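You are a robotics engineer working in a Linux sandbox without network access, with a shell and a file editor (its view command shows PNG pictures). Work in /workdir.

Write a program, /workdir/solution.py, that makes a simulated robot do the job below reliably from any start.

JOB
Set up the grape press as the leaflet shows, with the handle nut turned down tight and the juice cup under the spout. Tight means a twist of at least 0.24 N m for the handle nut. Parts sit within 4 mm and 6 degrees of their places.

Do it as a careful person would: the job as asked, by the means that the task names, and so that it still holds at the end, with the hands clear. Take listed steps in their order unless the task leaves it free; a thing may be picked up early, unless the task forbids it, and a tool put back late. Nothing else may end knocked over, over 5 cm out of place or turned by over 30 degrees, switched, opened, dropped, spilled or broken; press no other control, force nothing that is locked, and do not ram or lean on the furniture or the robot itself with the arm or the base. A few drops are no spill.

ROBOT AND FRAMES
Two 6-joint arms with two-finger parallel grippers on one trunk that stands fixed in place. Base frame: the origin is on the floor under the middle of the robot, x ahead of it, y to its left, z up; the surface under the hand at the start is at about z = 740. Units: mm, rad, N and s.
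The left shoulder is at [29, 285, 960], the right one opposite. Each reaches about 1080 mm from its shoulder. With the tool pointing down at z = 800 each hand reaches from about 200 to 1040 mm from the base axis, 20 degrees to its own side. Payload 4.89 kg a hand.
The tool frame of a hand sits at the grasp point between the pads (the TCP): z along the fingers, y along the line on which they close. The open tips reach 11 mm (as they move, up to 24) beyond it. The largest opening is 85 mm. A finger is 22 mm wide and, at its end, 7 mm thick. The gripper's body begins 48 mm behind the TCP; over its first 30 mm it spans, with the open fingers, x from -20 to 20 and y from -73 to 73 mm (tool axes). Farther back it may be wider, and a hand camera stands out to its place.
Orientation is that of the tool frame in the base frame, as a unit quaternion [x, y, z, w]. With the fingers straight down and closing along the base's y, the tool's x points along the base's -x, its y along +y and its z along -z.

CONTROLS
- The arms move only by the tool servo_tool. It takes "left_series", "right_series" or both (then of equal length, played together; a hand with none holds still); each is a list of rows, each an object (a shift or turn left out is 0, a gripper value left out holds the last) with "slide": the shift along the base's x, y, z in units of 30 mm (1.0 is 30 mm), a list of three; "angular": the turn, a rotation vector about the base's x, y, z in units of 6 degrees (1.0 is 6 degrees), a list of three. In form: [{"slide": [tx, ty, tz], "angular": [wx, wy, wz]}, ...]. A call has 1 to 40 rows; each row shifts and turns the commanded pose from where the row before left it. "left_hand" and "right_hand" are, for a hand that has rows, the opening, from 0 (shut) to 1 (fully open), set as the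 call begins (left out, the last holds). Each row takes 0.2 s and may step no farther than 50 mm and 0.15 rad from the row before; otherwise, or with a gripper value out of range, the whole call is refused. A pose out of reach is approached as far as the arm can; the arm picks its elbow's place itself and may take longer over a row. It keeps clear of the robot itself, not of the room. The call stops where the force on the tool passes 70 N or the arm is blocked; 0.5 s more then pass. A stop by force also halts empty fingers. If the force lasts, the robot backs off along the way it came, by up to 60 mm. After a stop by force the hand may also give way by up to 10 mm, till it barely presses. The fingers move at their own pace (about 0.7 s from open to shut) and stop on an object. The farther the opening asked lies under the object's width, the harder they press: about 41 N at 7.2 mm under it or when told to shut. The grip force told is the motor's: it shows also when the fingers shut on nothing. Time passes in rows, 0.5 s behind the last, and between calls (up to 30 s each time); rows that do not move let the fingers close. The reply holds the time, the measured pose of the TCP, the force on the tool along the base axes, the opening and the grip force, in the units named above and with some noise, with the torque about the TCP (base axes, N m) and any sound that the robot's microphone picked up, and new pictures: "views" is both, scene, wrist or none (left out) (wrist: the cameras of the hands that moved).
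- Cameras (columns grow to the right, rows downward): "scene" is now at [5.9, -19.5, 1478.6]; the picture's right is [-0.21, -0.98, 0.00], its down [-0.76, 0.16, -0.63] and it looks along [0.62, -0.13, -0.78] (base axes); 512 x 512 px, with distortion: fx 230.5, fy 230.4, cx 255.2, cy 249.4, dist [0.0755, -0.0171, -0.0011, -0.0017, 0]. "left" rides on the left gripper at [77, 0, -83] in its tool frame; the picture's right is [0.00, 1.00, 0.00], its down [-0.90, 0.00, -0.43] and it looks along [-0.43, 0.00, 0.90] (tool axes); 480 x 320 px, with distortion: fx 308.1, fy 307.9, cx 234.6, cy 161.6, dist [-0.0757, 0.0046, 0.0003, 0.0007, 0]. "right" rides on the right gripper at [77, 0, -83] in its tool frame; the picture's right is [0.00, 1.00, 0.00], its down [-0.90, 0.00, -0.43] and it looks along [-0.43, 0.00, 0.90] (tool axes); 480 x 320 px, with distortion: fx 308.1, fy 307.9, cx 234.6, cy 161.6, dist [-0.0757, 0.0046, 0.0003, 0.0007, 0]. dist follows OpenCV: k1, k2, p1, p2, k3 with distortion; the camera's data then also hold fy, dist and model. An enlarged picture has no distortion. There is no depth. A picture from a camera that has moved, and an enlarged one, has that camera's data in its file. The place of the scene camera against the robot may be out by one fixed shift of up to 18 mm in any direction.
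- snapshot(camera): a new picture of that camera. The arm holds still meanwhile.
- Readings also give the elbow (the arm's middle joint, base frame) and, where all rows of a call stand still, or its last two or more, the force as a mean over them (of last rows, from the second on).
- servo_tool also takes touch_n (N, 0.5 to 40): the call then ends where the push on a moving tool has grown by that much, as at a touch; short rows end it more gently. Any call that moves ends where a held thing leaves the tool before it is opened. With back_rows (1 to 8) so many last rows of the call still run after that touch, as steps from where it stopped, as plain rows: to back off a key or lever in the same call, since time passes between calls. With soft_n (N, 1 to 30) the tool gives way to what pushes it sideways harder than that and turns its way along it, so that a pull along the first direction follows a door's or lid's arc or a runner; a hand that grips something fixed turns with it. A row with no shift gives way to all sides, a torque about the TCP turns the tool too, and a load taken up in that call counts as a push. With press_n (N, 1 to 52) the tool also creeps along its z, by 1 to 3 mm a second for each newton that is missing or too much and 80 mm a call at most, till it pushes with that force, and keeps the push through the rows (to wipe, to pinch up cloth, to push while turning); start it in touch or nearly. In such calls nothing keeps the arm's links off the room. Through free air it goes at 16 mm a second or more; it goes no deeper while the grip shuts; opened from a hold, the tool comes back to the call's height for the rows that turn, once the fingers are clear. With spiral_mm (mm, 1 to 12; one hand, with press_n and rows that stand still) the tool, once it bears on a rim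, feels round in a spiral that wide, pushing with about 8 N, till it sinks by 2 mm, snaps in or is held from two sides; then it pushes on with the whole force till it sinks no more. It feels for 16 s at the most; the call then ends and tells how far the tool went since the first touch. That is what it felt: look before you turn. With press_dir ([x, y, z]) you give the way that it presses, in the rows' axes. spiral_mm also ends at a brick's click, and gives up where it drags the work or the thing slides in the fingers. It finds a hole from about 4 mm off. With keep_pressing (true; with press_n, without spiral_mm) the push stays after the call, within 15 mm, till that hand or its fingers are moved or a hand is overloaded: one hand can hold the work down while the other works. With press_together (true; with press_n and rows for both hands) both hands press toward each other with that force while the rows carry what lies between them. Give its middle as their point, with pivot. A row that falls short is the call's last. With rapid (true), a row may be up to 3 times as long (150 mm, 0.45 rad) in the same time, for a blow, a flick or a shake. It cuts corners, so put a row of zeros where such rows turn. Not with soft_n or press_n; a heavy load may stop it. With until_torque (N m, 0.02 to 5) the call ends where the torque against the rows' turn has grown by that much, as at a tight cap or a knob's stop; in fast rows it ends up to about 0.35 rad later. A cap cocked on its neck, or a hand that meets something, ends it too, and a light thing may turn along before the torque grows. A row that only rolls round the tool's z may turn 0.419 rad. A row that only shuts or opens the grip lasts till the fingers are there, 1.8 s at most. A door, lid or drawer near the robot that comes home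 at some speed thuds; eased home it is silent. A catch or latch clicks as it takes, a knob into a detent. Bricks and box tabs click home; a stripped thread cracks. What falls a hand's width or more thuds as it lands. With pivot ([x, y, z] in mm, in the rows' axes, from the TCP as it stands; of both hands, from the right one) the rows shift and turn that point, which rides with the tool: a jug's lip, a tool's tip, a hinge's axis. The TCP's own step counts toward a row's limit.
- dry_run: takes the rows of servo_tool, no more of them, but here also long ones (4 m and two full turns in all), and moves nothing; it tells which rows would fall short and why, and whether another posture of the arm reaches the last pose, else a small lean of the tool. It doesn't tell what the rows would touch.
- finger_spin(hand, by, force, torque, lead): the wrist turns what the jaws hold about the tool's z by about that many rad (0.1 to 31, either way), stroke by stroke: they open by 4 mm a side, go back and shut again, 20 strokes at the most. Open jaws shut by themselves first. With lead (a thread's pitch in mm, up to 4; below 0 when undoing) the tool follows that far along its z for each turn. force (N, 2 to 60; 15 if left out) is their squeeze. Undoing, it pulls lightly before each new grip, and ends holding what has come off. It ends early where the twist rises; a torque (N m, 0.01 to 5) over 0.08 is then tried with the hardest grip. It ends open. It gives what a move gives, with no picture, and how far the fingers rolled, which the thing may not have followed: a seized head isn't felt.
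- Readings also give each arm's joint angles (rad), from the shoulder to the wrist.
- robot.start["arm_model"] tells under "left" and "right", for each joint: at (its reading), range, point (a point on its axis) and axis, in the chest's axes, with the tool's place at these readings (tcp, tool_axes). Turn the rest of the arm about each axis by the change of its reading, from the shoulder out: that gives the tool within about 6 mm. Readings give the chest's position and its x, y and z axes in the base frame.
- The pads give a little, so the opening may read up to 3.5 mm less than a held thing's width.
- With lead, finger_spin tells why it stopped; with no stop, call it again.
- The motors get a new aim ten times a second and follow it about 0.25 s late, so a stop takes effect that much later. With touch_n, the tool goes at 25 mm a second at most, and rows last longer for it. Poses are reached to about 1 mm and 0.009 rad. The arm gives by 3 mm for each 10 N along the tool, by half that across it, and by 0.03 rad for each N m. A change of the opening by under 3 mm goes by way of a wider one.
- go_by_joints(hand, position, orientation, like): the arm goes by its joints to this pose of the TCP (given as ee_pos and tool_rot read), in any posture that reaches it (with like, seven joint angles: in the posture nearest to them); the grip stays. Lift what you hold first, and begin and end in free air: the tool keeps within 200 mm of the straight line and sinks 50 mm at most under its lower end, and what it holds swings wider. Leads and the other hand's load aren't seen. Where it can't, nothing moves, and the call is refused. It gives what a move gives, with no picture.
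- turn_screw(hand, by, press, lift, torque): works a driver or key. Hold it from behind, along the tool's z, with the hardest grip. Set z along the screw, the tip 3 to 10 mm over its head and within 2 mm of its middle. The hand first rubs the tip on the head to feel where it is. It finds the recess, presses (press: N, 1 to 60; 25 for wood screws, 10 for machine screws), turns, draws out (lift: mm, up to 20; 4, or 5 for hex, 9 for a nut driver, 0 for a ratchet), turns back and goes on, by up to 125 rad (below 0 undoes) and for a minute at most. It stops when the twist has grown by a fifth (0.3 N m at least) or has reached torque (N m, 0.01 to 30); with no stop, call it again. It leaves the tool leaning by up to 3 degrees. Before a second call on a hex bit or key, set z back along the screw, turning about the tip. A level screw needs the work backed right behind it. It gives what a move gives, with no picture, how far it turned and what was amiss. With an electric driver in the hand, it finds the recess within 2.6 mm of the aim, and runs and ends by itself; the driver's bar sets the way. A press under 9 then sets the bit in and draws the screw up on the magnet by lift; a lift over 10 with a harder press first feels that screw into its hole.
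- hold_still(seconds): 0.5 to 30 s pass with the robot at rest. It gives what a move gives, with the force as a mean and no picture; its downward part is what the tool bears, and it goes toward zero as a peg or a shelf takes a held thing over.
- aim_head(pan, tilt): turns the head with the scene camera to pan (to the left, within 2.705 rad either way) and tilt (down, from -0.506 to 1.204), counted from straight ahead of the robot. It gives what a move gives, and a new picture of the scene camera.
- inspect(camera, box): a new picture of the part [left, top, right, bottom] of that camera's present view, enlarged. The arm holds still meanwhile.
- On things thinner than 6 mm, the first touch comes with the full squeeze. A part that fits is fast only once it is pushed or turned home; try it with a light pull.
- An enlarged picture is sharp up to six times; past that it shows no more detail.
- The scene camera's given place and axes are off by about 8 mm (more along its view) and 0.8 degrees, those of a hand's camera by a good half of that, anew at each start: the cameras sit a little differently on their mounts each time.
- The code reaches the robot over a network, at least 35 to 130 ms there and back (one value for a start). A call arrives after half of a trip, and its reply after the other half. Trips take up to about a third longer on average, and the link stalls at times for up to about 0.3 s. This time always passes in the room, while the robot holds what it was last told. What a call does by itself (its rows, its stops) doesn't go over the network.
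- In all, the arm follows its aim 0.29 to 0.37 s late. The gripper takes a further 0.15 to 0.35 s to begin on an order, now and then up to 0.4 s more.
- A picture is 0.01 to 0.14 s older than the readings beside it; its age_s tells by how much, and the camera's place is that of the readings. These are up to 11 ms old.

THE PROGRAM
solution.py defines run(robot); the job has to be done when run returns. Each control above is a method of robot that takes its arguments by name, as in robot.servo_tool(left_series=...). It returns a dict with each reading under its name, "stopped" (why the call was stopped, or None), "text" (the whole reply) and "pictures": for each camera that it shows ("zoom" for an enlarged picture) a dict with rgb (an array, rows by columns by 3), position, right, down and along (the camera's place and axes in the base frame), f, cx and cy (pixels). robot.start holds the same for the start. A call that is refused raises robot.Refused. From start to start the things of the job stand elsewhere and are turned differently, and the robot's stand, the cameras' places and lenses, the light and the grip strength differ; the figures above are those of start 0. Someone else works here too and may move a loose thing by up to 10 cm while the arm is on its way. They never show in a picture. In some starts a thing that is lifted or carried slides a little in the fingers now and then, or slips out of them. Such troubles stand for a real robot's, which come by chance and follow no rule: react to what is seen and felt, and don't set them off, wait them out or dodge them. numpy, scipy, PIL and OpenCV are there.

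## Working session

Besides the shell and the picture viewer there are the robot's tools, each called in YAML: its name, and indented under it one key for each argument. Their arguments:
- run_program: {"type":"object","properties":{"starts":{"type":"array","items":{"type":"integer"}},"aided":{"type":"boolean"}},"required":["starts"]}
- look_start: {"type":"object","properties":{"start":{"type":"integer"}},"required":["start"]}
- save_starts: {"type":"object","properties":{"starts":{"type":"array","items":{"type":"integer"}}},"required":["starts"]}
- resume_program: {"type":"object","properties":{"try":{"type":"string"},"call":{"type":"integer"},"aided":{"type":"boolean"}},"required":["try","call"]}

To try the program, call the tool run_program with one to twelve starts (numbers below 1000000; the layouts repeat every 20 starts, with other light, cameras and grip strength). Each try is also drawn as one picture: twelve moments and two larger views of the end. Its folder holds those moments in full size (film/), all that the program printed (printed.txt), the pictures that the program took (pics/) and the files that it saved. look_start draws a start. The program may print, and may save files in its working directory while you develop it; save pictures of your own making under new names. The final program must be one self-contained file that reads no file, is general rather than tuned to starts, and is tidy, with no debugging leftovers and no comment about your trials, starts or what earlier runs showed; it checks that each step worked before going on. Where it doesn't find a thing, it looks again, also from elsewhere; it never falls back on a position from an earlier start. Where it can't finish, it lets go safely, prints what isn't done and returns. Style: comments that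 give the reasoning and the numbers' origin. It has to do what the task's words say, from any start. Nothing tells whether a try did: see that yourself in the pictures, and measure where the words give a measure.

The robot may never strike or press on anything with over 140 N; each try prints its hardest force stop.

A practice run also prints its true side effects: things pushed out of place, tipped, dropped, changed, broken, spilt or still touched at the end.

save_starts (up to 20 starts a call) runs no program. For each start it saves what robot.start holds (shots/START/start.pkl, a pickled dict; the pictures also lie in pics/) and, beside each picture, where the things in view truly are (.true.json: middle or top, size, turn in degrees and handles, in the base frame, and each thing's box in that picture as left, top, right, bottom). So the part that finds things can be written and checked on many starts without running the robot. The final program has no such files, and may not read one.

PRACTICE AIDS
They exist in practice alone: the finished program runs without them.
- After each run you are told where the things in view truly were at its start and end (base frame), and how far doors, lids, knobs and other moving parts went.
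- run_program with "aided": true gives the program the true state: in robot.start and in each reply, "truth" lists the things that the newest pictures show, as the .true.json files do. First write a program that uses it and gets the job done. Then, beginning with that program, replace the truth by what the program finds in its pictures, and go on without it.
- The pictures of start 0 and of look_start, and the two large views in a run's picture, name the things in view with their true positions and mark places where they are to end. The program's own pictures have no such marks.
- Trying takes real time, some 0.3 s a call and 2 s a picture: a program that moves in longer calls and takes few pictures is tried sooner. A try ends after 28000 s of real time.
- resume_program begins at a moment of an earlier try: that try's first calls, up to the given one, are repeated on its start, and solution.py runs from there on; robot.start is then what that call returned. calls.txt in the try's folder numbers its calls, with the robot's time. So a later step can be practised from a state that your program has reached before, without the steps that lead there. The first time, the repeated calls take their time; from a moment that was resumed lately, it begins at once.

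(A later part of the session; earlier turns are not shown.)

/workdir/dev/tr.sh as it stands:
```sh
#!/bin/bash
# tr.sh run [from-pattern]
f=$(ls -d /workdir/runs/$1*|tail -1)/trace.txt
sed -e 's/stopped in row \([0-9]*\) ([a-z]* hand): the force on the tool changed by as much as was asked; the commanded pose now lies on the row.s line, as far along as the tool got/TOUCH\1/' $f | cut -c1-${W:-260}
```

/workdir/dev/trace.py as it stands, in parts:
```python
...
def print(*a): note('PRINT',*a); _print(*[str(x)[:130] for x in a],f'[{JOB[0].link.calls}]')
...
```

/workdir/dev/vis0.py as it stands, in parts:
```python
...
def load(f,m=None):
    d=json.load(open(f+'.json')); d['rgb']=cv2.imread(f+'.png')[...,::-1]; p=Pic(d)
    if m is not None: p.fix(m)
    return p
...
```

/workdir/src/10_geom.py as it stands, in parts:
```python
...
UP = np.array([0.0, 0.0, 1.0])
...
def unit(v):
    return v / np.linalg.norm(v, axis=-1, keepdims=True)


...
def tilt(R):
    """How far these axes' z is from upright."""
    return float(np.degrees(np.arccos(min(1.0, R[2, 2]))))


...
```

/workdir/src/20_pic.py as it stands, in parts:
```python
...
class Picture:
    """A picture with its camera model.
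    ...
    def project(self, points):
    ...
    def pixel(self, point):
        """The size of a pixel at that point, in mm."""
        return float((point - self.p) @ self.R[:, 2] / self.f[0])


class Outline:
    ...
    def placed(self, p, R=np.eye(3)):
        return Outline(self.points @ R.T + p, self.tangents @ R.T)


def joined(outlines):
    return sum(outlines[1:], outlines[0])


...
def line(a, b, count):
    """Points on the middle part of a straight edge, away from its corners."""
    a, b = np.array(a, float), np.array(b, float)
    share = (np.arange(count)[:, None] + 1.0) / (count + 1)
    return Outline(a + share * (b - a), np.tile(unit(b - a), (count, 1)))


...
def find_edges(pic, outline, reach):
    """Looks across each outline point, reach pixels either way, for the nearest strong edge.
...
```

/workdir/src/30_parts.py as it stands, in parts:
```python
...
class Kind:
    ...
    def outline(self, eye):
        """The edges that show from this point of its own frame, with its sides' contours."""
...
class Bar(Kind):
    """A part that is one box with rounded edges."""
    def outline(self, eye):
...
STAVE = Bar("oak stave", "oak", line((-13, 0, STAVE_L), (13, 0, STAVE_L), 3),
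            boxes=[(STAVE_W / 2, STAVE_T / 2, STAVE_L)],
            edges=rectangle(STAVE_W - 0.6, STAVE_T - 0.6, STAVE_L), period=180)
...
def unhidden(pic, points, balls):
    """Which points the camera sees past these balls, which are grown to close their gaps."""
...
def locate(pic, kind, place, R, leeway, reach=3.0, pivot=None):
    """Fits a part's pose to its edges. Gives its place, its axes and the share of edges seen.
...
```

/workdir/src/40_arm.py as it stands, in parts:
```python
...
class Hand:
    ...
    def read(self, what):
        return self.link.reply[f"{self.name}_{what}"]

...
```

```bash
cd /workdir && for r in 020_start4 020_start0 020_start2; do echo $r; W=200 dev/tr.sh $r | grep -E 'hold|PRINT|lowered oak stave' ; done
```

```text
020_start4
[55 t120] hold l strainer disc shift [ 0.01 -0.47 -0.21] turn [-0.23  0.51 -0.01] q 0.75  truth [-1.   1.4  0. ]
[69 t158] hold l pressing plate shift [-0.23 -0.3   0.41] turn [ 0.27 -0.15 -0.01] q 0.81  truth [-0.82  0.75 -0.72]
[85 t202] hold r oak stave shift [-1.2  0.1 -0.6] turn [ 0.1  1.2 -0. ] q 0.91  truth [-0.8 -1.1 -0.5]
[92 t216] lowered oak stave 0.14 calls 7 [-1.1  0.   9.4] 35.40
[103 t243] hold r oak stave shift [ 1.3  0.2 -0.8] turn [-0.06 -0.18 -0.04] q 0.95  truth [-1.3 -1.3  0.2]
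[107 t254] lowered oak stave 0.05 calls 4 [-1.   1.2 10.1] 34.60
[117 t276] hold r oak stave shift [ 1.4 -0.2 -0.9] turn [-0.12 -0.15  0.04] q 0.95  truth [-0.8 -1.5  0.3]
[121 t287] lowered oak stave -0.08 calls 4 [-1.2 -1.1 10.3] 35.20
[131 t310] hold r oak stave shift [ 1.6  0.3 -1. ] turn [ 0.06 -0.1  -0.02] q 1.00  truth [-1.2 -1.3  0.3]
[134 t320] lowered oak stave 0.15 calls 3 [-1.6 -0.9  9.7] 35.20
[145 t344] hold r oak stave shift [ 2.2 -0.5 -2.7] turn [-0.23 -0.73 -0.  ] q 0.89 ADOPT truth [-0.4 -2.5  1.7]
[153 t361] lowered oak stave -2.67 calls 8 [-0.6  1.6  4.2] 34.90
[165 t387] hold r oak stave shift [ 1.4  1.  -0.8] turn [ 0.38 -0.09 -0.02] q 0.95  truth [-1.7  1.   0. ]
[173 t403] lowered oak stave 0.07 calls 8 [-0.6 -0.4  1.3] 35.00
[188 t430] hold r oak stave shift [ 1.1 -0.3 -0.8] turn [-0.32  0.06 -0.01] q 1.00  truth [-2.3 -0.4  0.1]
[195 t444] lowered oak stave 0.02 calls 7 [-0.9 -1.   9.4] 35.00
[210 t471] hold r oak stave shift [ 5.9  0.5 -5.9] turn [ 0.1 -2.8 -0. ] q 0.95 ADOPT truth [-3.7  1.   5.9]
[220 t489] lowered oak stave 12.61 calls 10 [ 0.7 -0.6  2.1] 34.20
[220 t489] PRINT oak stave: it stops 13 mm over its seat
[224 t496] hold r oak stave shift [-4.3 -0.3  1.6] turn [-0.2  2.6  0. ] q 1.00 ADOPT truth [-2.4  1.   4.5]
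[253 t545] lowered oak stave -4.66 calls 29 [-0.4 -0.2  0.4] 34.50
[264 t567] hold r oak stave shift [ 1.8  0.3 -0.3] turn [ 0.02 -0.29 -0.01] q 1.00  truth [-2.  -0.5 -0. ]
[267 t577] lowered oak stave -0.60 calls 3 [-2.2 -0.3  8.6] 34.30
[280 t607] hold l oak stave shift [ 1.7  0.7 -0.4] turn [ 0.55 -0.23  0.07] q 0.93  truth [-1.1  1.   0.1]
[283 t617] lowered oak stave -0.06 calls 3 [-1.8  0.9  9.6] 34.30
[295 t647] hold r basket hoop shift [2.8 1.5 1.8] turn [ 2.8 -0.2 -0. ] q 0.62 ADOPT truth [-1.5 -2.2  2.1]
[301 t658] hold r basket hoop shift [ 1.2 -0.5  0.3] turn [ 0.1  -0.11  0.  ] q 0.75  truth [-2.6 -2.   1.5]
[312 t683] hold r oak spacer shift [ 1.4  0.2 -0.4] turn [-0.02  0.32  0.  ] q 0.93  truth [-1.8 -1.4  0.1]
[325 t716] hold r oak spacer shift [ 0.95  0.37 -0.22] turn [ 0.14  0.23 -0.01] q 0.89  truth [-1.6 -0.9 -0.6]
[340 t749] hold r thrust washer shift [-1.1  0.2  1.1] turn [ 0.1  4.3 -0. ] q 0.93 ADOPT truth [ 0.1 -0.4 -1.6]
[354 t780] hold r handle nut shift [ 0.55  0.41 -1.  ] turn [0.11 0.03 0.14] q 0.81  truth None
[451 t1059] PRINT The handle nut holds 0.70 N m.
[470 t1098] PRINT The press is set up.
020_start0
[57 t118] hold l strainer disc shift [-1.1  0.4  0.1] turn [-0.08  0.8   0.  ] q 0.66  truth [ 0.39  0.12 -0.63]
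[74 t156] PRINT pressing plate: the fingers have closed on less than they held
[87 t184] hold r pressing plate shift [-0.   -0.04  0.35] turn [-0.33  0.58  0.01] q 0.88  truth [-1.5 -0.8 -0.4]
[103 t221] hold r oak stave shift [ 1.1  0.8 -0.3] turn [ 0.14 -0.04 -0.09] q 0.98  truth [-1.2 -1.2 -0.3]
[107 t232] lowered oak stave -0.16 calls 4 [-1.3  0.4 10.1] 41.00
[121 t259] hold r oak stave shift [ 0.7  -0.18 -0.38] turn [-0.01  0.06 -0.01] q 0.95  truth [-1.3 -0.9 -0.6]
[129 t274] lowered oak stave -0.08 calls 8 [-2.3 -2.7 10.8] 40.70
[144 t301] hold r oak stave shift [ 1.8 -0.1 -0.5] turn [-0.17 -0.73 -0.01] q 0.88  truth [-1.1 -0.9  0. ]
[148 t311] lowered oak stave 0.03 calls 4 [-1.5  0.1  9.6] 40.90
[160 t334] hold r oak stave shift [ 2.2  0.  -2.4] turn [ 0.03 -0.5   0.04] q 1.00 ADOPT truth [-1.8 -1.1 -0.5]
[165 t345] lowered oak stave -0.57 calls 5 [ 0.1  0.3 10.7] 41.10
[181 t376] hold l oak stave shift [ 6.   0.4 -5.3] turn [ 0.2 -2.9 -0. ] q 1.00 ADOPT truth [-0.8  3.5  4.7]
[199 t403] lowered oak stave 13.54 calls 18 [-0.2 -0.4  1.5] 40.60
[199 t403] PRINT oak stave: it stops 14 mm over its seat
[203 t408] hold l oak stave shift [-1.4 -0.7  0.3] turn [-0.4  1.   0. ] q 0.95  truth [-0.7  3.3  5. ]
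[209 t421] lowered oak stave 13.17 calls 6 [ 0.2 -0.8  1.6] 40.70
[209 t421] PRINT oak stave: it stops 13 mm over its seat
[213 t427] hold l oak stave shift [-4.2 -0.4  1.4] turn [-0.3  2.3 -0. ] q 1.00 ADOPT truth [-1.1  2.5  4. ]
[226 t450] lowered oak stave -4.37 calls 13 [ 1.4 -2.7  5.2] 41.10
[241 t476] hold l oak stave shift [ 6.4  0.5 -6.1] turn [ 0.3 -3.1  0. ] q 0.98 ADOPT truth [-1.2  4.   5.6]
[248 t490] lowered oak stave 12.92 calls 7 [ 0.5 -1.1  1.2] 40.50
[248 t490] PRINT oak stave: it stops 13 mm over its seat
[252 t495] hold l oak stave shift [-5.9 -0.8  4.5] turn [-0.4  3.5  0.1] q 0.93 ADOPT truth [-0.3  1.9  2.5]
[262 t514] lowered oak stave -2.27 calls 10 [ 0.8 -3.   3.7] 40.90
[273 t535] hold l oak stave shift [ 1.4 -0.3 -0.5] turn [ 0.06 -0.2   0.02] q 1.00  truth [-0.81  0.42  0.55]
[279 t547] lowered oak stave -0.18 calls 6 [-1.1 -1.1  9.1] 41.20
[291 t571] hold l oak stave shift [ 1.3  0.3 -0.4] turn [ 0.37 -0.24  0.07] q 0.90  truth [ 0.2   0.8  -0.32]
[296 t582] lowered oak stave -0.00 calls 5 [-2.6  1.4  7.2] 41.10
[309 t606] hold l oak stave shift [ 1.3  0.  -0.3] turn [ 0.18 -0.12 -0.05] q 0.93  truth [-0.   1.2 -0.2]
[317 t621] lowered oak stave -0.24 calls 8 [-0.5  0.4  8.6] 41.10
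[328 t644] hold l oak stave shift [ 3.  -0.2 -4. ] turn [ 0.08 -0.94  0.06] q 1.00 ADOPT truth [-0.4  1.4  0.4]
[335 t657] lowered oak stave -0.80 calls 7 [-1.4 -1.2  7.1] 41.00
[351 t689] hold r basket hoop shift [1.7 1.7 5.8] turn [ 4.3 -0.7  0.2] q 0.68 ADOPT truth [-1.1 -1.3 -0.3]
[358 t701] hold r basket hoop shift [ 0.67  0.04 -0.34] turn [ 0.9   0.43 -0.  ] q 0.79  truth [-2.3 -1.2 -0.5]
[369 t724] hold r oak spacer shift [ 1.4  0.1 -0.9] turn [ 0.    0.29 -0.  ] q 0.97  truth [-2.  -0.5  0.1]
[388 t760] hold r oak spacer shift [ 1.2 -0.1 -0.7] turn [-0.08  0.25  0.  ] q 0.99  truth [-2.4 -0.8  0.2]
[408 t796] hold r thrust washer shift [-1.1 -0.1  0.8] turn [ 0.2  3.6 -0. ] q 0.84 ADOPT truth [-0.6  0.5 -1.2]
[424 t828] hold r handle nut shift [-1.5  0.2 -0.6] turn [ 0.2  3.4 -0. ] q 0.80 ADOPT truth None
[549 t1120] PRINT The handle nut holds 0.70 N m.
[571 t1161] PRINT The press is set up.
020_start2
[53 t118] hold l strainer disc shift [ 1.4 -0.9 -0.1] turn [-0.38  0.2   0.  ] q 0.85  truth [ 0.8  1.1 -0.8]
[67 t153] hold l pressing plate shift [-0.   -0.97 -0.01] turn [ 0.12 -0.04 -0.01] q 0.80  truth [ 0.59  0.61 -0.67]
[87 t200] hold r oak stave shift [ 1.1 -0.4 -0.3] turn [-0.15 -0.06  0.01] q 0.93  truth [-1.5  0.5 -0.3]
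[92 t212] lowered oak stave -0.09 calls 5 [-0.7 -2.1  8.3] 37.90
[103 t234] hold r oak stave shift [ 2.  -0.5 -0.3] turn [-0.36 -0.41  0.01] q 0.98 ADOPT truth [-0.54 -0.21 -0.5 ]
[111 t249] lowered oak stave -0.56 calls 8 [-0.1 -0.3  6.9] 37.30
[126 t278] hold l oak stave shift [ 5.8  0.1 -5.5] turn [ 0.4 -2.7  0.1] q 0.98 ADOPT truth [-0.   2.3  4.9]
[136 t296] lowered oak stave 12.79 calls 10 [ 0.5 -0.3  1. ] 37.30
[136 t296] PRINT oak stave: it stops 13 mm over its seat
[140 t302] hold l oak stave shift [-7.3 -1.   2.8] turn [-0.5  3.7  0. ] q 0.98 ADOPT truth [0.7 1.2 3.2]
[152 t323] lowered oak stave -3.42 calls 12 [ 0.  -2.6  4. ] 38.20
[164 t351] hold r oak stave shift [ 0.98 -0.29 -0.63] turn [-0.12 -0.    0.04] q 0.88  truth [-1.5 -0.7  0.2]
[169 t362] lowered oak stave -0.09 calls 5 [-1.7 -0.6  9.8] 37.50
[181 t386] hold r oak stave shift [ 1.4  0.3 -0.5] turn [ 0.39 -0.16  0.11] q 0.93  truth [-0.73  0.73  0.02]
[185 t397] lowered oak stave -0.26 calls 4 [-1.4 -0.3  8.5] 37.70
[196 t418] hold r oak stave shift [ 0.1  0.3 -3.7] turn [0.19 0.57 0.05] q 0.94 ADOPT truth [ 0.3  1.1 -0.7]
[199 t427] lowered oak stave -0.46 calls 3 [-1.2  0.7  8.9] 37.90
[214 t457] hold l oak stave shift [ 6.2 -0.5 -5.5] turn [ 0.1 -2.9 -0. ] q 0.98 ADOPT truth [-0.4  3.1  4.9]
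[222 t472] lowered oak stave 12.76 calls 8 [ 0.5 -0.7  1.5] 37.60
[222 t472] PRINT oak stave: it stops 13 mm over its seat
[226 t478] hold l oak stave shift [-6.1 -0.3  2.3] turn [-0.1  3.2 -0.1] q 1.00 ADOPT truth [0.7 1.8 2.8]
[239 t500] lowered oak stave -4.29 calls 13 [-0.5 -1.7  2.6] 37.00
[254 t525] hold l oak stave shift [ 0.42 -0.5  -0.31] turn [ 0.32 -0.11  0.03] q 0.98  truth [ 0.3  1.3 -0.6]
[260 t537] lowered oak stave -0.08 calls 6 [ 1.  -0.1  8. ] 37.60
[271 t557] hold l oak stave shift [ 1.1 -1.1 -0.1] turn [-0.17 -0.13  0.03] q 1.00  truth [ 0.1  1.1 -0.9]
[279 t571] lowered oak stave -0.07 calls 8 [-0.8  0.1  8.8] 37.60
[291 t594] hold l oak stave shift [ 1.2 -0.5 -0.5] turn [ 0.32 -0.35  0.26] q 1.00  truth [ 1.1  0.8 -0.7]
[295 t604] lowered oak stave -0.18 calls 4 [-0.5  0.6  8.5] 38.20
[309 t635] hold r basket hoop shift [2.  1.1 1. ] turn [ 0.1 -1.3  0. ] q 0.38  truth [-1.2 -1.   6.3]
[315 t646] hold r basket hoop shift [-0.76  0.89  0.46] turn [ 1.   3.9 -0. ] q 0.44  truth [-0.2 -0.3  6.7]
[325 t668] hold r oak spacer shift [ 1.1 -0.3 -0.3] turn [ 0.11  0.37 -0.  ] q 0.93  truth [-2.   1.2  0.4]
[341 t706] hold l oak spacer shift [ 3.  -0.8 -0.4] turn [ 0.19 -0.09 -0.  ] q 0.94 ADOPT truth [-0.1  1.9 -0.1]
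[361 t747] hold r thrust washer shift [-0.63 -0.5   0.08] turn [ 0.   2.8 -0. ] q 0.89 ADOPT truth [-0.51  0.92 -0.26]
[382 t782] hold r handle nut shift [ 0.01 -0.22 -0.6 ] turn [-0.13  0.29  0.11] q 0.79  truth None
[503 t1068] PRINT The handle nut holds 0.63 N m.
[523 t1105] PRINT The press is set up.
```

```bash
cd /workdir && python dev/show.py '020_start0' '\[(181|160|273|328) .*hold' 4 2 1.6
```

```text
4
```

View /workdir/tmp/a.png

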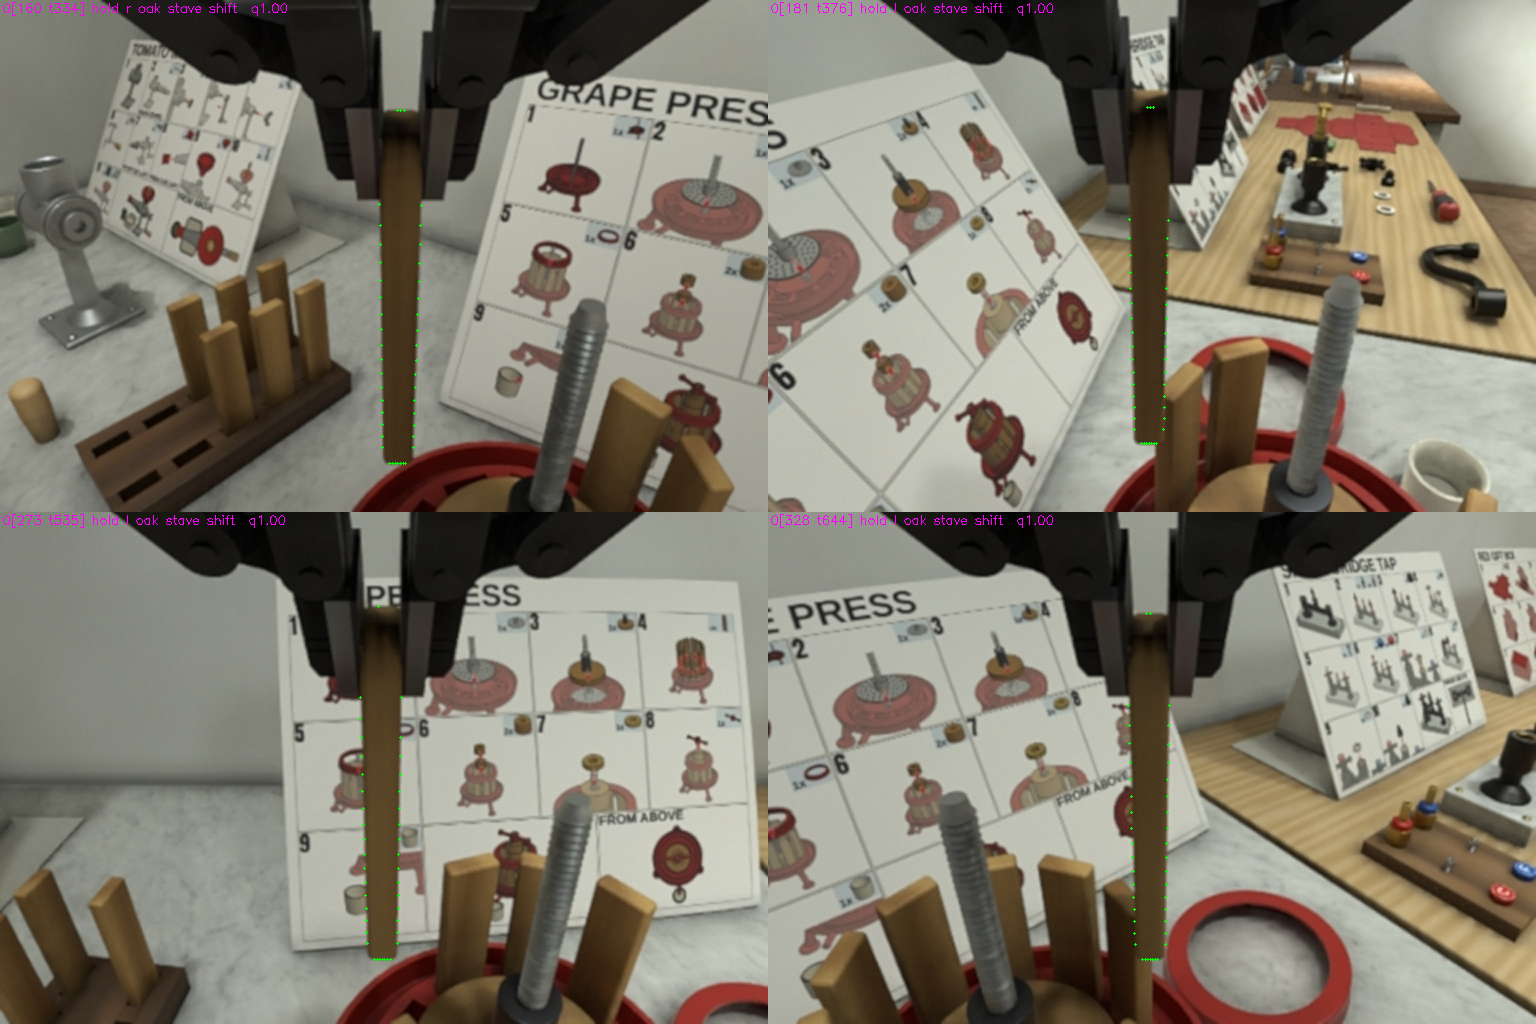

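```bash
cd /workdir && cat > tmp/h1.py <<'EOF'
exec(open('/workdir/dev/lib.py').read())
import re
S=[]
for d in sorted(glob.glob('/workdir/runs/020_*')):
    prev=None
    for t,k in pickle.load(open(d+'/log.pkl','rb')):
        if '] hold' in t and k['kind']=='oak stave':
            n=int(t[1:].split()[0])
            if prev is None or n-prev>13 and not re.search(r'\[(224|203|213|252|140|226) ',t):
                p=Picture(k['pic']); p.balls=k['balls']; S.append((d[-6:]+t[:14],p,k))
            prev=n
print(len(S))
# residuals of each edge with the nominal hold, after only sideways fit
for name,p,k in S:
    place,R=k['place0'],k['R0']
    place,R,q=locate(p,STAVE,place,R,(0,1,0,1,0,1),3,k['pivot'])
    o=STAVE.outline(R.T@(p.p-place)); o=o[unhidden(p,o.points@R.T+place,p.balls)]
    w=o.placed(place,R); uv,n,f=find_edges(p,w,3); d=((uv-p.project(w.points))*n).sum(1)
    c=p.project(place+55*R[:,2]); out=np.sign(((p.project(w.points)-c)*n).sum(1)); d=d*out*np.array([p.pixel(x) for x in w.points])
    side=np.abs(o.tangents[:,2])>.9; top=~side&(o.points[:,2]>100); bot=~side&(o.points[:,2]<10)
    print(name,f'q{q:.2f} side {np.mean([np.median(d[side&f&(o.points[:,1]*s>0)]) for s in (1,-1)]):.2f} top {np.median(d[top&f]):.2f} bot {np.median(d[bot&f]):.2f}',side.sum(),top.sum(),bot.sum())
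EOF
python tmp/h1.py
```

```text
30
start0[103 t221] hol q0.81 side -0.19 top -0.11 bot -0.60 33 3 7
start0[121 t259] hol q0.95 side -0.17 top -0.19 bot -0.31 34 3 7
start0[144 t301] hol q0.74 side -0.17 top -0.22 bot -0.97 34 2 7
start0[160 t334] hol q0.93 side -0.23 top nan bot -0.08 32 3 7
start0[181 t376] hol q0.81 side -0.22 top -0.28 bot -0.68 32 3 7
start0[241 t476] hol q0.90 side -0.27 top -0.50 bot -0.45 32 3 7
start0[273 t535] hol q0.79 side -0.16 top -0.22 bot -0.62 34 2 7
start0[291 t571] hol q0.71 side -0.20 top -0.16 bot -0.66 32 4 7
start0[309 t606] hol q0.71 side -0.27 top -0.03 bot -0.92 32 3 7
start0[328 t644] hol q0.64 side -0.28 top nan bot 0.47 32 3 7
start2[87 t200] hold q0.79 side -0.19 top -0.10 bot -0.60 32 3 7
start2[103 t234] hol q0.80 side -0.27 top -0.05 bot -1.36 32 2 7
start2[126 t278] hol q0.67 side -0.25 top 0.83 bot -0.74 34 1 7
start2[164 t351] hol q0.79 side -0.01 top -0.52 bot -0.36 34 2 7
start2[181 t386] hol q0.76 side -0.22 top -0.30 bot -0.81 32 2 7
start2[196 t418] hol q0.86 side -0.23 top nan bot 0.48 34 2 7
start2[214 t457] hol q0.71 side -0.18 top -0.21 bot -0.85 32 2 7
start2[254 t525] hol q0.98 side -0.16 top -0.35 bot -0.11 34 3 7
start2[271 t557] hol q0.83 side -0.14 top -0.03 bot -0.79 32 2 7
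start2[291 t594] hol q0.88 side -0.16 top -0.29 bot -0.55 34 5 7
start4[85 t202] hold q0.86 side -0.23 top -0.67 bot 0.11 34 3 7
start4[103 t243] hol q0.77 side -0.20 top -0.56 bot -0.60 32 3 7
start4[117 t276] hol q0.73 side -0.19 top -0.60 bot -0.61 34 3 7
start4[131 t310] hol q0.75 side -0.29 top -0.72 bot -0.64 33 3 7
start4[145 t344] hol q0.80 side -0.18 top nan bot 0.04 34 3 7
start4[165 t387] hol q0.61 side -0.26 top -0.52 bot -0.66 34 3 7
start4[188 t430] hol q0.91 side -0.29 top -0.55 bot -0.42 32 3 7
start4[210 t471] hol q0.63 side -0.28 top -0.25 bot -0.66 33 2 7
start4[264 t567] hol q0.89 side -0.23 top 0.01 bot -1.10 34 2 7
start4[280 t607] hol q0.75 side -0.22 top -0.17 bot -0.95 34 3 7
numpy/_core/fromnumeric.py:3860: RuntimeWarning: Mean of empty slice.
  return _methods._mean(a, axis=axis, dtype=dtype,
numpy/_core/_methods.py:144: RuntimeWarning: invalid value encountered in scalar divide
  ret = ret.dtype.type(ret / rcount)
```

```bash
cd /workdir && cat > tmp/h2.py <<'EOF'
exec(open('/workdir/tmp/h1.py').read().split('# residuals')[0])
import warnings; warnings.simplefilter('ignore')
for box,r in (((13,5,110),1.5),((12.8,4.8,110),1.5),((12.8,4.8,110),2.0),((12.8,4.8,110),2.5)):
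    ROUNDING=r; STAVE.boxes=[box]; rows=[]
    for name,p,k in S:
        place,R=k['place0'],k['R0']
        pl,R2,q=locate(p,STAVE,place,R,(2,1,4,1,3,1),4,k['pivot'])
        rows.append([*(R.T@(pl-place)),*Rotation.from_matrix(R.T@R2).as_rotvec(degrees=True),q])
    rows=np.array(rows); print(box,r,'median',np.median(rows,0),'mad',1.48*np.median(np.abs(rows-np.median(rows,0)),0),'qmin',np.sort(rows[:,-1])[:5])
print(rows)
EOF
python tmp/h2.py
```

```text
30
(13, 5, 110) 1.5 median [ 1.3  -0.09 -0.5   0.06 -0.14  0.    0.94] mad [0.39 0.52 0.27 0.26 0.16 0.05 0.07] qmin [0.67 0.76 0.85 0.86 0.88]
(12.8, 4.8, 110) 1.5 median [ 0.97 -0.   -0.36  0.07 -0.45 -0.01  0.95] mad [0.42 0.45 0.28 0.19 0.29 0.03 0.04] qmin [0.82 0.84 0.88 0.88 0.88]
(12.8, 4.8, 110) 2.0 median [ 0.6  -0.01 -0.22  0.07 -0.37 -0.01  0.96] mad [0.41 0.47 0.24 0.18 0.24 0.04 0.03] qmin [0.8  0.84 0.87 0.88 0.89]
(12.8, 4.8, 110) 2.5 median [ 0.21 -0.01 -0.11  0.06 -0.22 -0.01  0.96] mad [0.42 0.46 0.23 0.2  0.26 0.03 0.05] qmin [0.83 0.84 0.84 0.86 0.89]
[[ 0.    0.65  0.2   0.08 -0.24 -0.05  0.96]
 [-0.4  -0.15  0.14 -0.01 -0.09 -0.03  1.  ]
 [ 0.71 -0.04 -0.03 -0.25 -0.63 -0.02  0.86]
 [ 1.14  0.02 -1.87  0.01 -0.84  0.04  1.  ]
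 [ 0.1   0.36 -0.16  0.29  0.01 -0.01  0.93]
 [-2.83  0.37 -0.11  0.22  1.37 -0.01  0.83]
 [ 0.15 -0.31 -0.03  0.11 -0.2   0.03  1.  ]
 [ 0.2   0.13  0.01  0.25 -0.32  0.05  0.91]
 [ 0.22  0.22  0.11  0.41 -0.11 -0.01  0.93]
 [ 1.82 -0.24 -3.55  0.14 -0.89  0.05  1.  ]
 [ 0.16 -0.38 -0.   -0.19 -0.2  -0.01  0.93]
 [ 0.96 -0.47  0.02 -0.29 -0.61 -0.02  0.98]
 [-0.51 -0.28  0.86  0.28  0.22 -0.29  0.96]
 [-0.02 -0.19 -0.24 -0.04 -0.28  0.01  0.84]
 [ 0.36  0.24 -0.15  0.38 -0.34  0.04  1.  ]
 [-1.6   0.21 -3.25  0.14  0.75  0.    0.89]
 [ 0.61 -0.62 -0.08 -0.03 -0.38  0.01  0.98]
 [-0.62 -0.61 -0.    0.15  0.23 -0.7   0.96]
 [ 0.16 -1.16  0.21 -0.2  -0.15 -0.88  0.94]
 [ 0.1  -0.66 -0.13  0.17 -0.07 -0.62  0.98]
 [-2.74  0.05 -0.14 -0.01  1.34 -0.04  0.93]
 [ 0.22  0.3  -0.29  0.06 -0.34  0.01  0.95]
 [ 0.35 -0.16 -0.36 -0.11 -0.49  0.02  0.91]
 [ 0.54  0.32 -0.53  0.05 -0.26 -0.01  1.  ]
 [ 1.14 -0.54 -2.29 -0.24 -0.65  0.01  0.84]
 [ 0.35  1.11 -0.34  0.5  -0.09 -0.02  0.98]
 [ 0.01 -0.31 -0.34 -0.29  0.13 -0.01  1.  ]
 [ 0.24  0.48 -0.12  0.01  0.06 -0.01  0.95]
 [ 0.69  0.29  0.18 -0.05 -0.42 -0.02  1.  ]
 [ 0.67  0.48 -0.03  0.32 -0.35  0.03  0.93]]
```

```bash
cd /workdir && cat > tmp/h3.py <<'EOF'
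exec(open('/workdir/tmp/h1.py').read().split('# residuals')[0])
import warnings; warnings.simplefilter('ignore')
ROUNDING=2.5; STAVE.boxes=[(12.8,4.8,110)]
def mk(count,near):
  def outline(self, eye):
        half = np.array(self.boxes[0]) / (1, 1, 2)
        eye = eye - half[2] * UP
        parts = []
        for i, j, k in ((0, 1, 2), (1, 2, 0), (2, 0, 1)):
            for signs in ((1, 1), (1, -1), (-1, 1), (-1, -1)):
                shown = [sign * eye[axis] > half[axis] for axis, sign in zip((j, k), signs)]
                middle = np.zeros(3)
                middle[[j, k]] = signs * half[[j, k]]
                along = np.eye(3)[i] * (half[i] - ROUNDING)
                if shown[0] != shown[1]:
                    towards = unit((eye - middle)[[j, k]])
                    out = np.array([-towards[1], towards[0]])
                    middle[[j, k]] += ROUNDING * (out * np.sign(out @ signs) - signs)
                    parts.append(line(middle - along, middle + along, count(half[i])))
                elif near and all(shown) and i!=2:
                    middle[[j, k]] -= 0.3*ROUNDING*np.array(signs)
                    parts.append(line(middle - along, middle + along, count(half[i])))
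        return joined(parts).placed(half[2] * UP)
  return outline
res={}
for tag,o in (('cur',mk(lambda h:int(6+h/4),0)),('eq',mk(lambda h:14,0)),('eqnear',mk(lambda h:14,1))):
  Bar.outline=o
  for ds,dt in ((0,0),(5,0),(9,0),(0,4),(0,-4)):
    out=[]
    for name,p,k in S:
        if any(x in name for x in('0[160','0[328','2[196','4[145')): continue
        tp,tR,piv=k['place0'],k['R0'],k['pivot']
        T=Rotation.from_rotvec(dt*tR[:,1],degrees=True).as_matrix(); place=piv+T@(tp-piv)+ds*UP; R=T@tR
        fits=[]
        for slide,swing in product((0,-6,6),(0,-5,5)):
            turn=Rotation.from_rotvec(swing*R[:,1],degrees=True).as_matrix()
            f=locate(p,STAVE,piv+turn@(place-piv)+slide*UP,turn@R,(2,1,4,1,3,1),4,piv)
            fits.append((f[2],np.linalg.norm(f[0]-place),tilt(R.T@f[1]),*(tR.T@(f[0]-tp))[[0,2]]))
        out.append(fits)
    res[tag,ds,dt]=np.array(out)
pickle.dump(res,open('tmp/h3.pkl','wb'))
for key,a in res.items():
    s=''
    for pd,pt in ((0.01,0),(0.02,0),(0.01,0.02),(0.005,0.03)):
        i=(a[...,0]-pd*a[...,1]-pt*a[...,2]).argmax(1); b=a[np.arange(len(a)),i]; e=np.hypot(b[:,3],b[:,4])
        s+=f' | {(e>2).sum():2d} {(e>4).sum():2d} q{np.median(b[:,0]):.2f}'
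    print(key,s)
EOF
time python tmp/h3.py
```

```text
30
('cur', 0, 0)  |  2  1 q0.96 |  2  1 q0.96 |  2  1 q0.96 |  2  1 q0.96
('cur', 5, 0)  |  6  4 q0.96 |  9  5 q0.95 |  5  3 q0.96 |  4  2 q0.96
('cur', 9, 0)  | 10  7 q0.96 | 14 12 q0.95 |  9  3 q0.95 |  9  3 q0.95
('cur', 0, 4)  | 10  9 q0.95 | 21 18 q0.91 | 23 21 q0.91 | 24 22 q0.92
('cur', 0, -4)  | 12 11 q0.96 | 17 17 q0.96 | 23 22 q0.94 | 24 23 q0.93
('eq', 0, 0)  |  3  1 q0.97 |  2  1 q0.96 |  2  1 q0.96 |  2  1 q0.96
('eq', 5, 0)  |  6  3 q0.97 |  7  4 q0.97 |  6  3 q0.97 |  4  2 q0.97
('eq', 9, 0)  | 10  7 q0.96 | 10  7 q0.96 |  8  4 q0.96 |  8  4 q0.96
('eq', 0, 4)  |  8  6 q0.97 |  9  7 q0.97 | 12 10 q0.96 | 14 13 q0.96
('eq', 0, -4)  | 17 14 q0.98 | 20 19 q0.96 | 23 22 q0.96 | 24 23 q0.96
('eqnear', 0, 0)  |  6  5 q0.97 |  3  2 q0.96 |  4  3 q0.97 |  5  4 q0.97
('eqnear', 5, 0)  | 10 10 q0.95 | 11 11 q0.95 |  8  7 q0.95 |  8  6 q0.95
('eqnear', 9, 0)  | 24 20 q0.91 | 24 20 q0.91 | 24 17 q0.89 | 24 17 q0.89
('eqnear', 0, 4)  |  9  8 q0.96 | 12  9 q0.95 | 11 10 q0.95 | 11 10 q0.95
('eqnear', 0, -4)  | 12 11 q0.97 | 11 10 q0.97 | 20 19 q0.93 | 23 21 q0.92
real	0m18.495s
user	0m18.524s
sys	0m0.148s
```

```bash
cd /workdir && python dev/show.py '020_start*' 'hold . basket' 6 2 1.6
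```

```text
6
```

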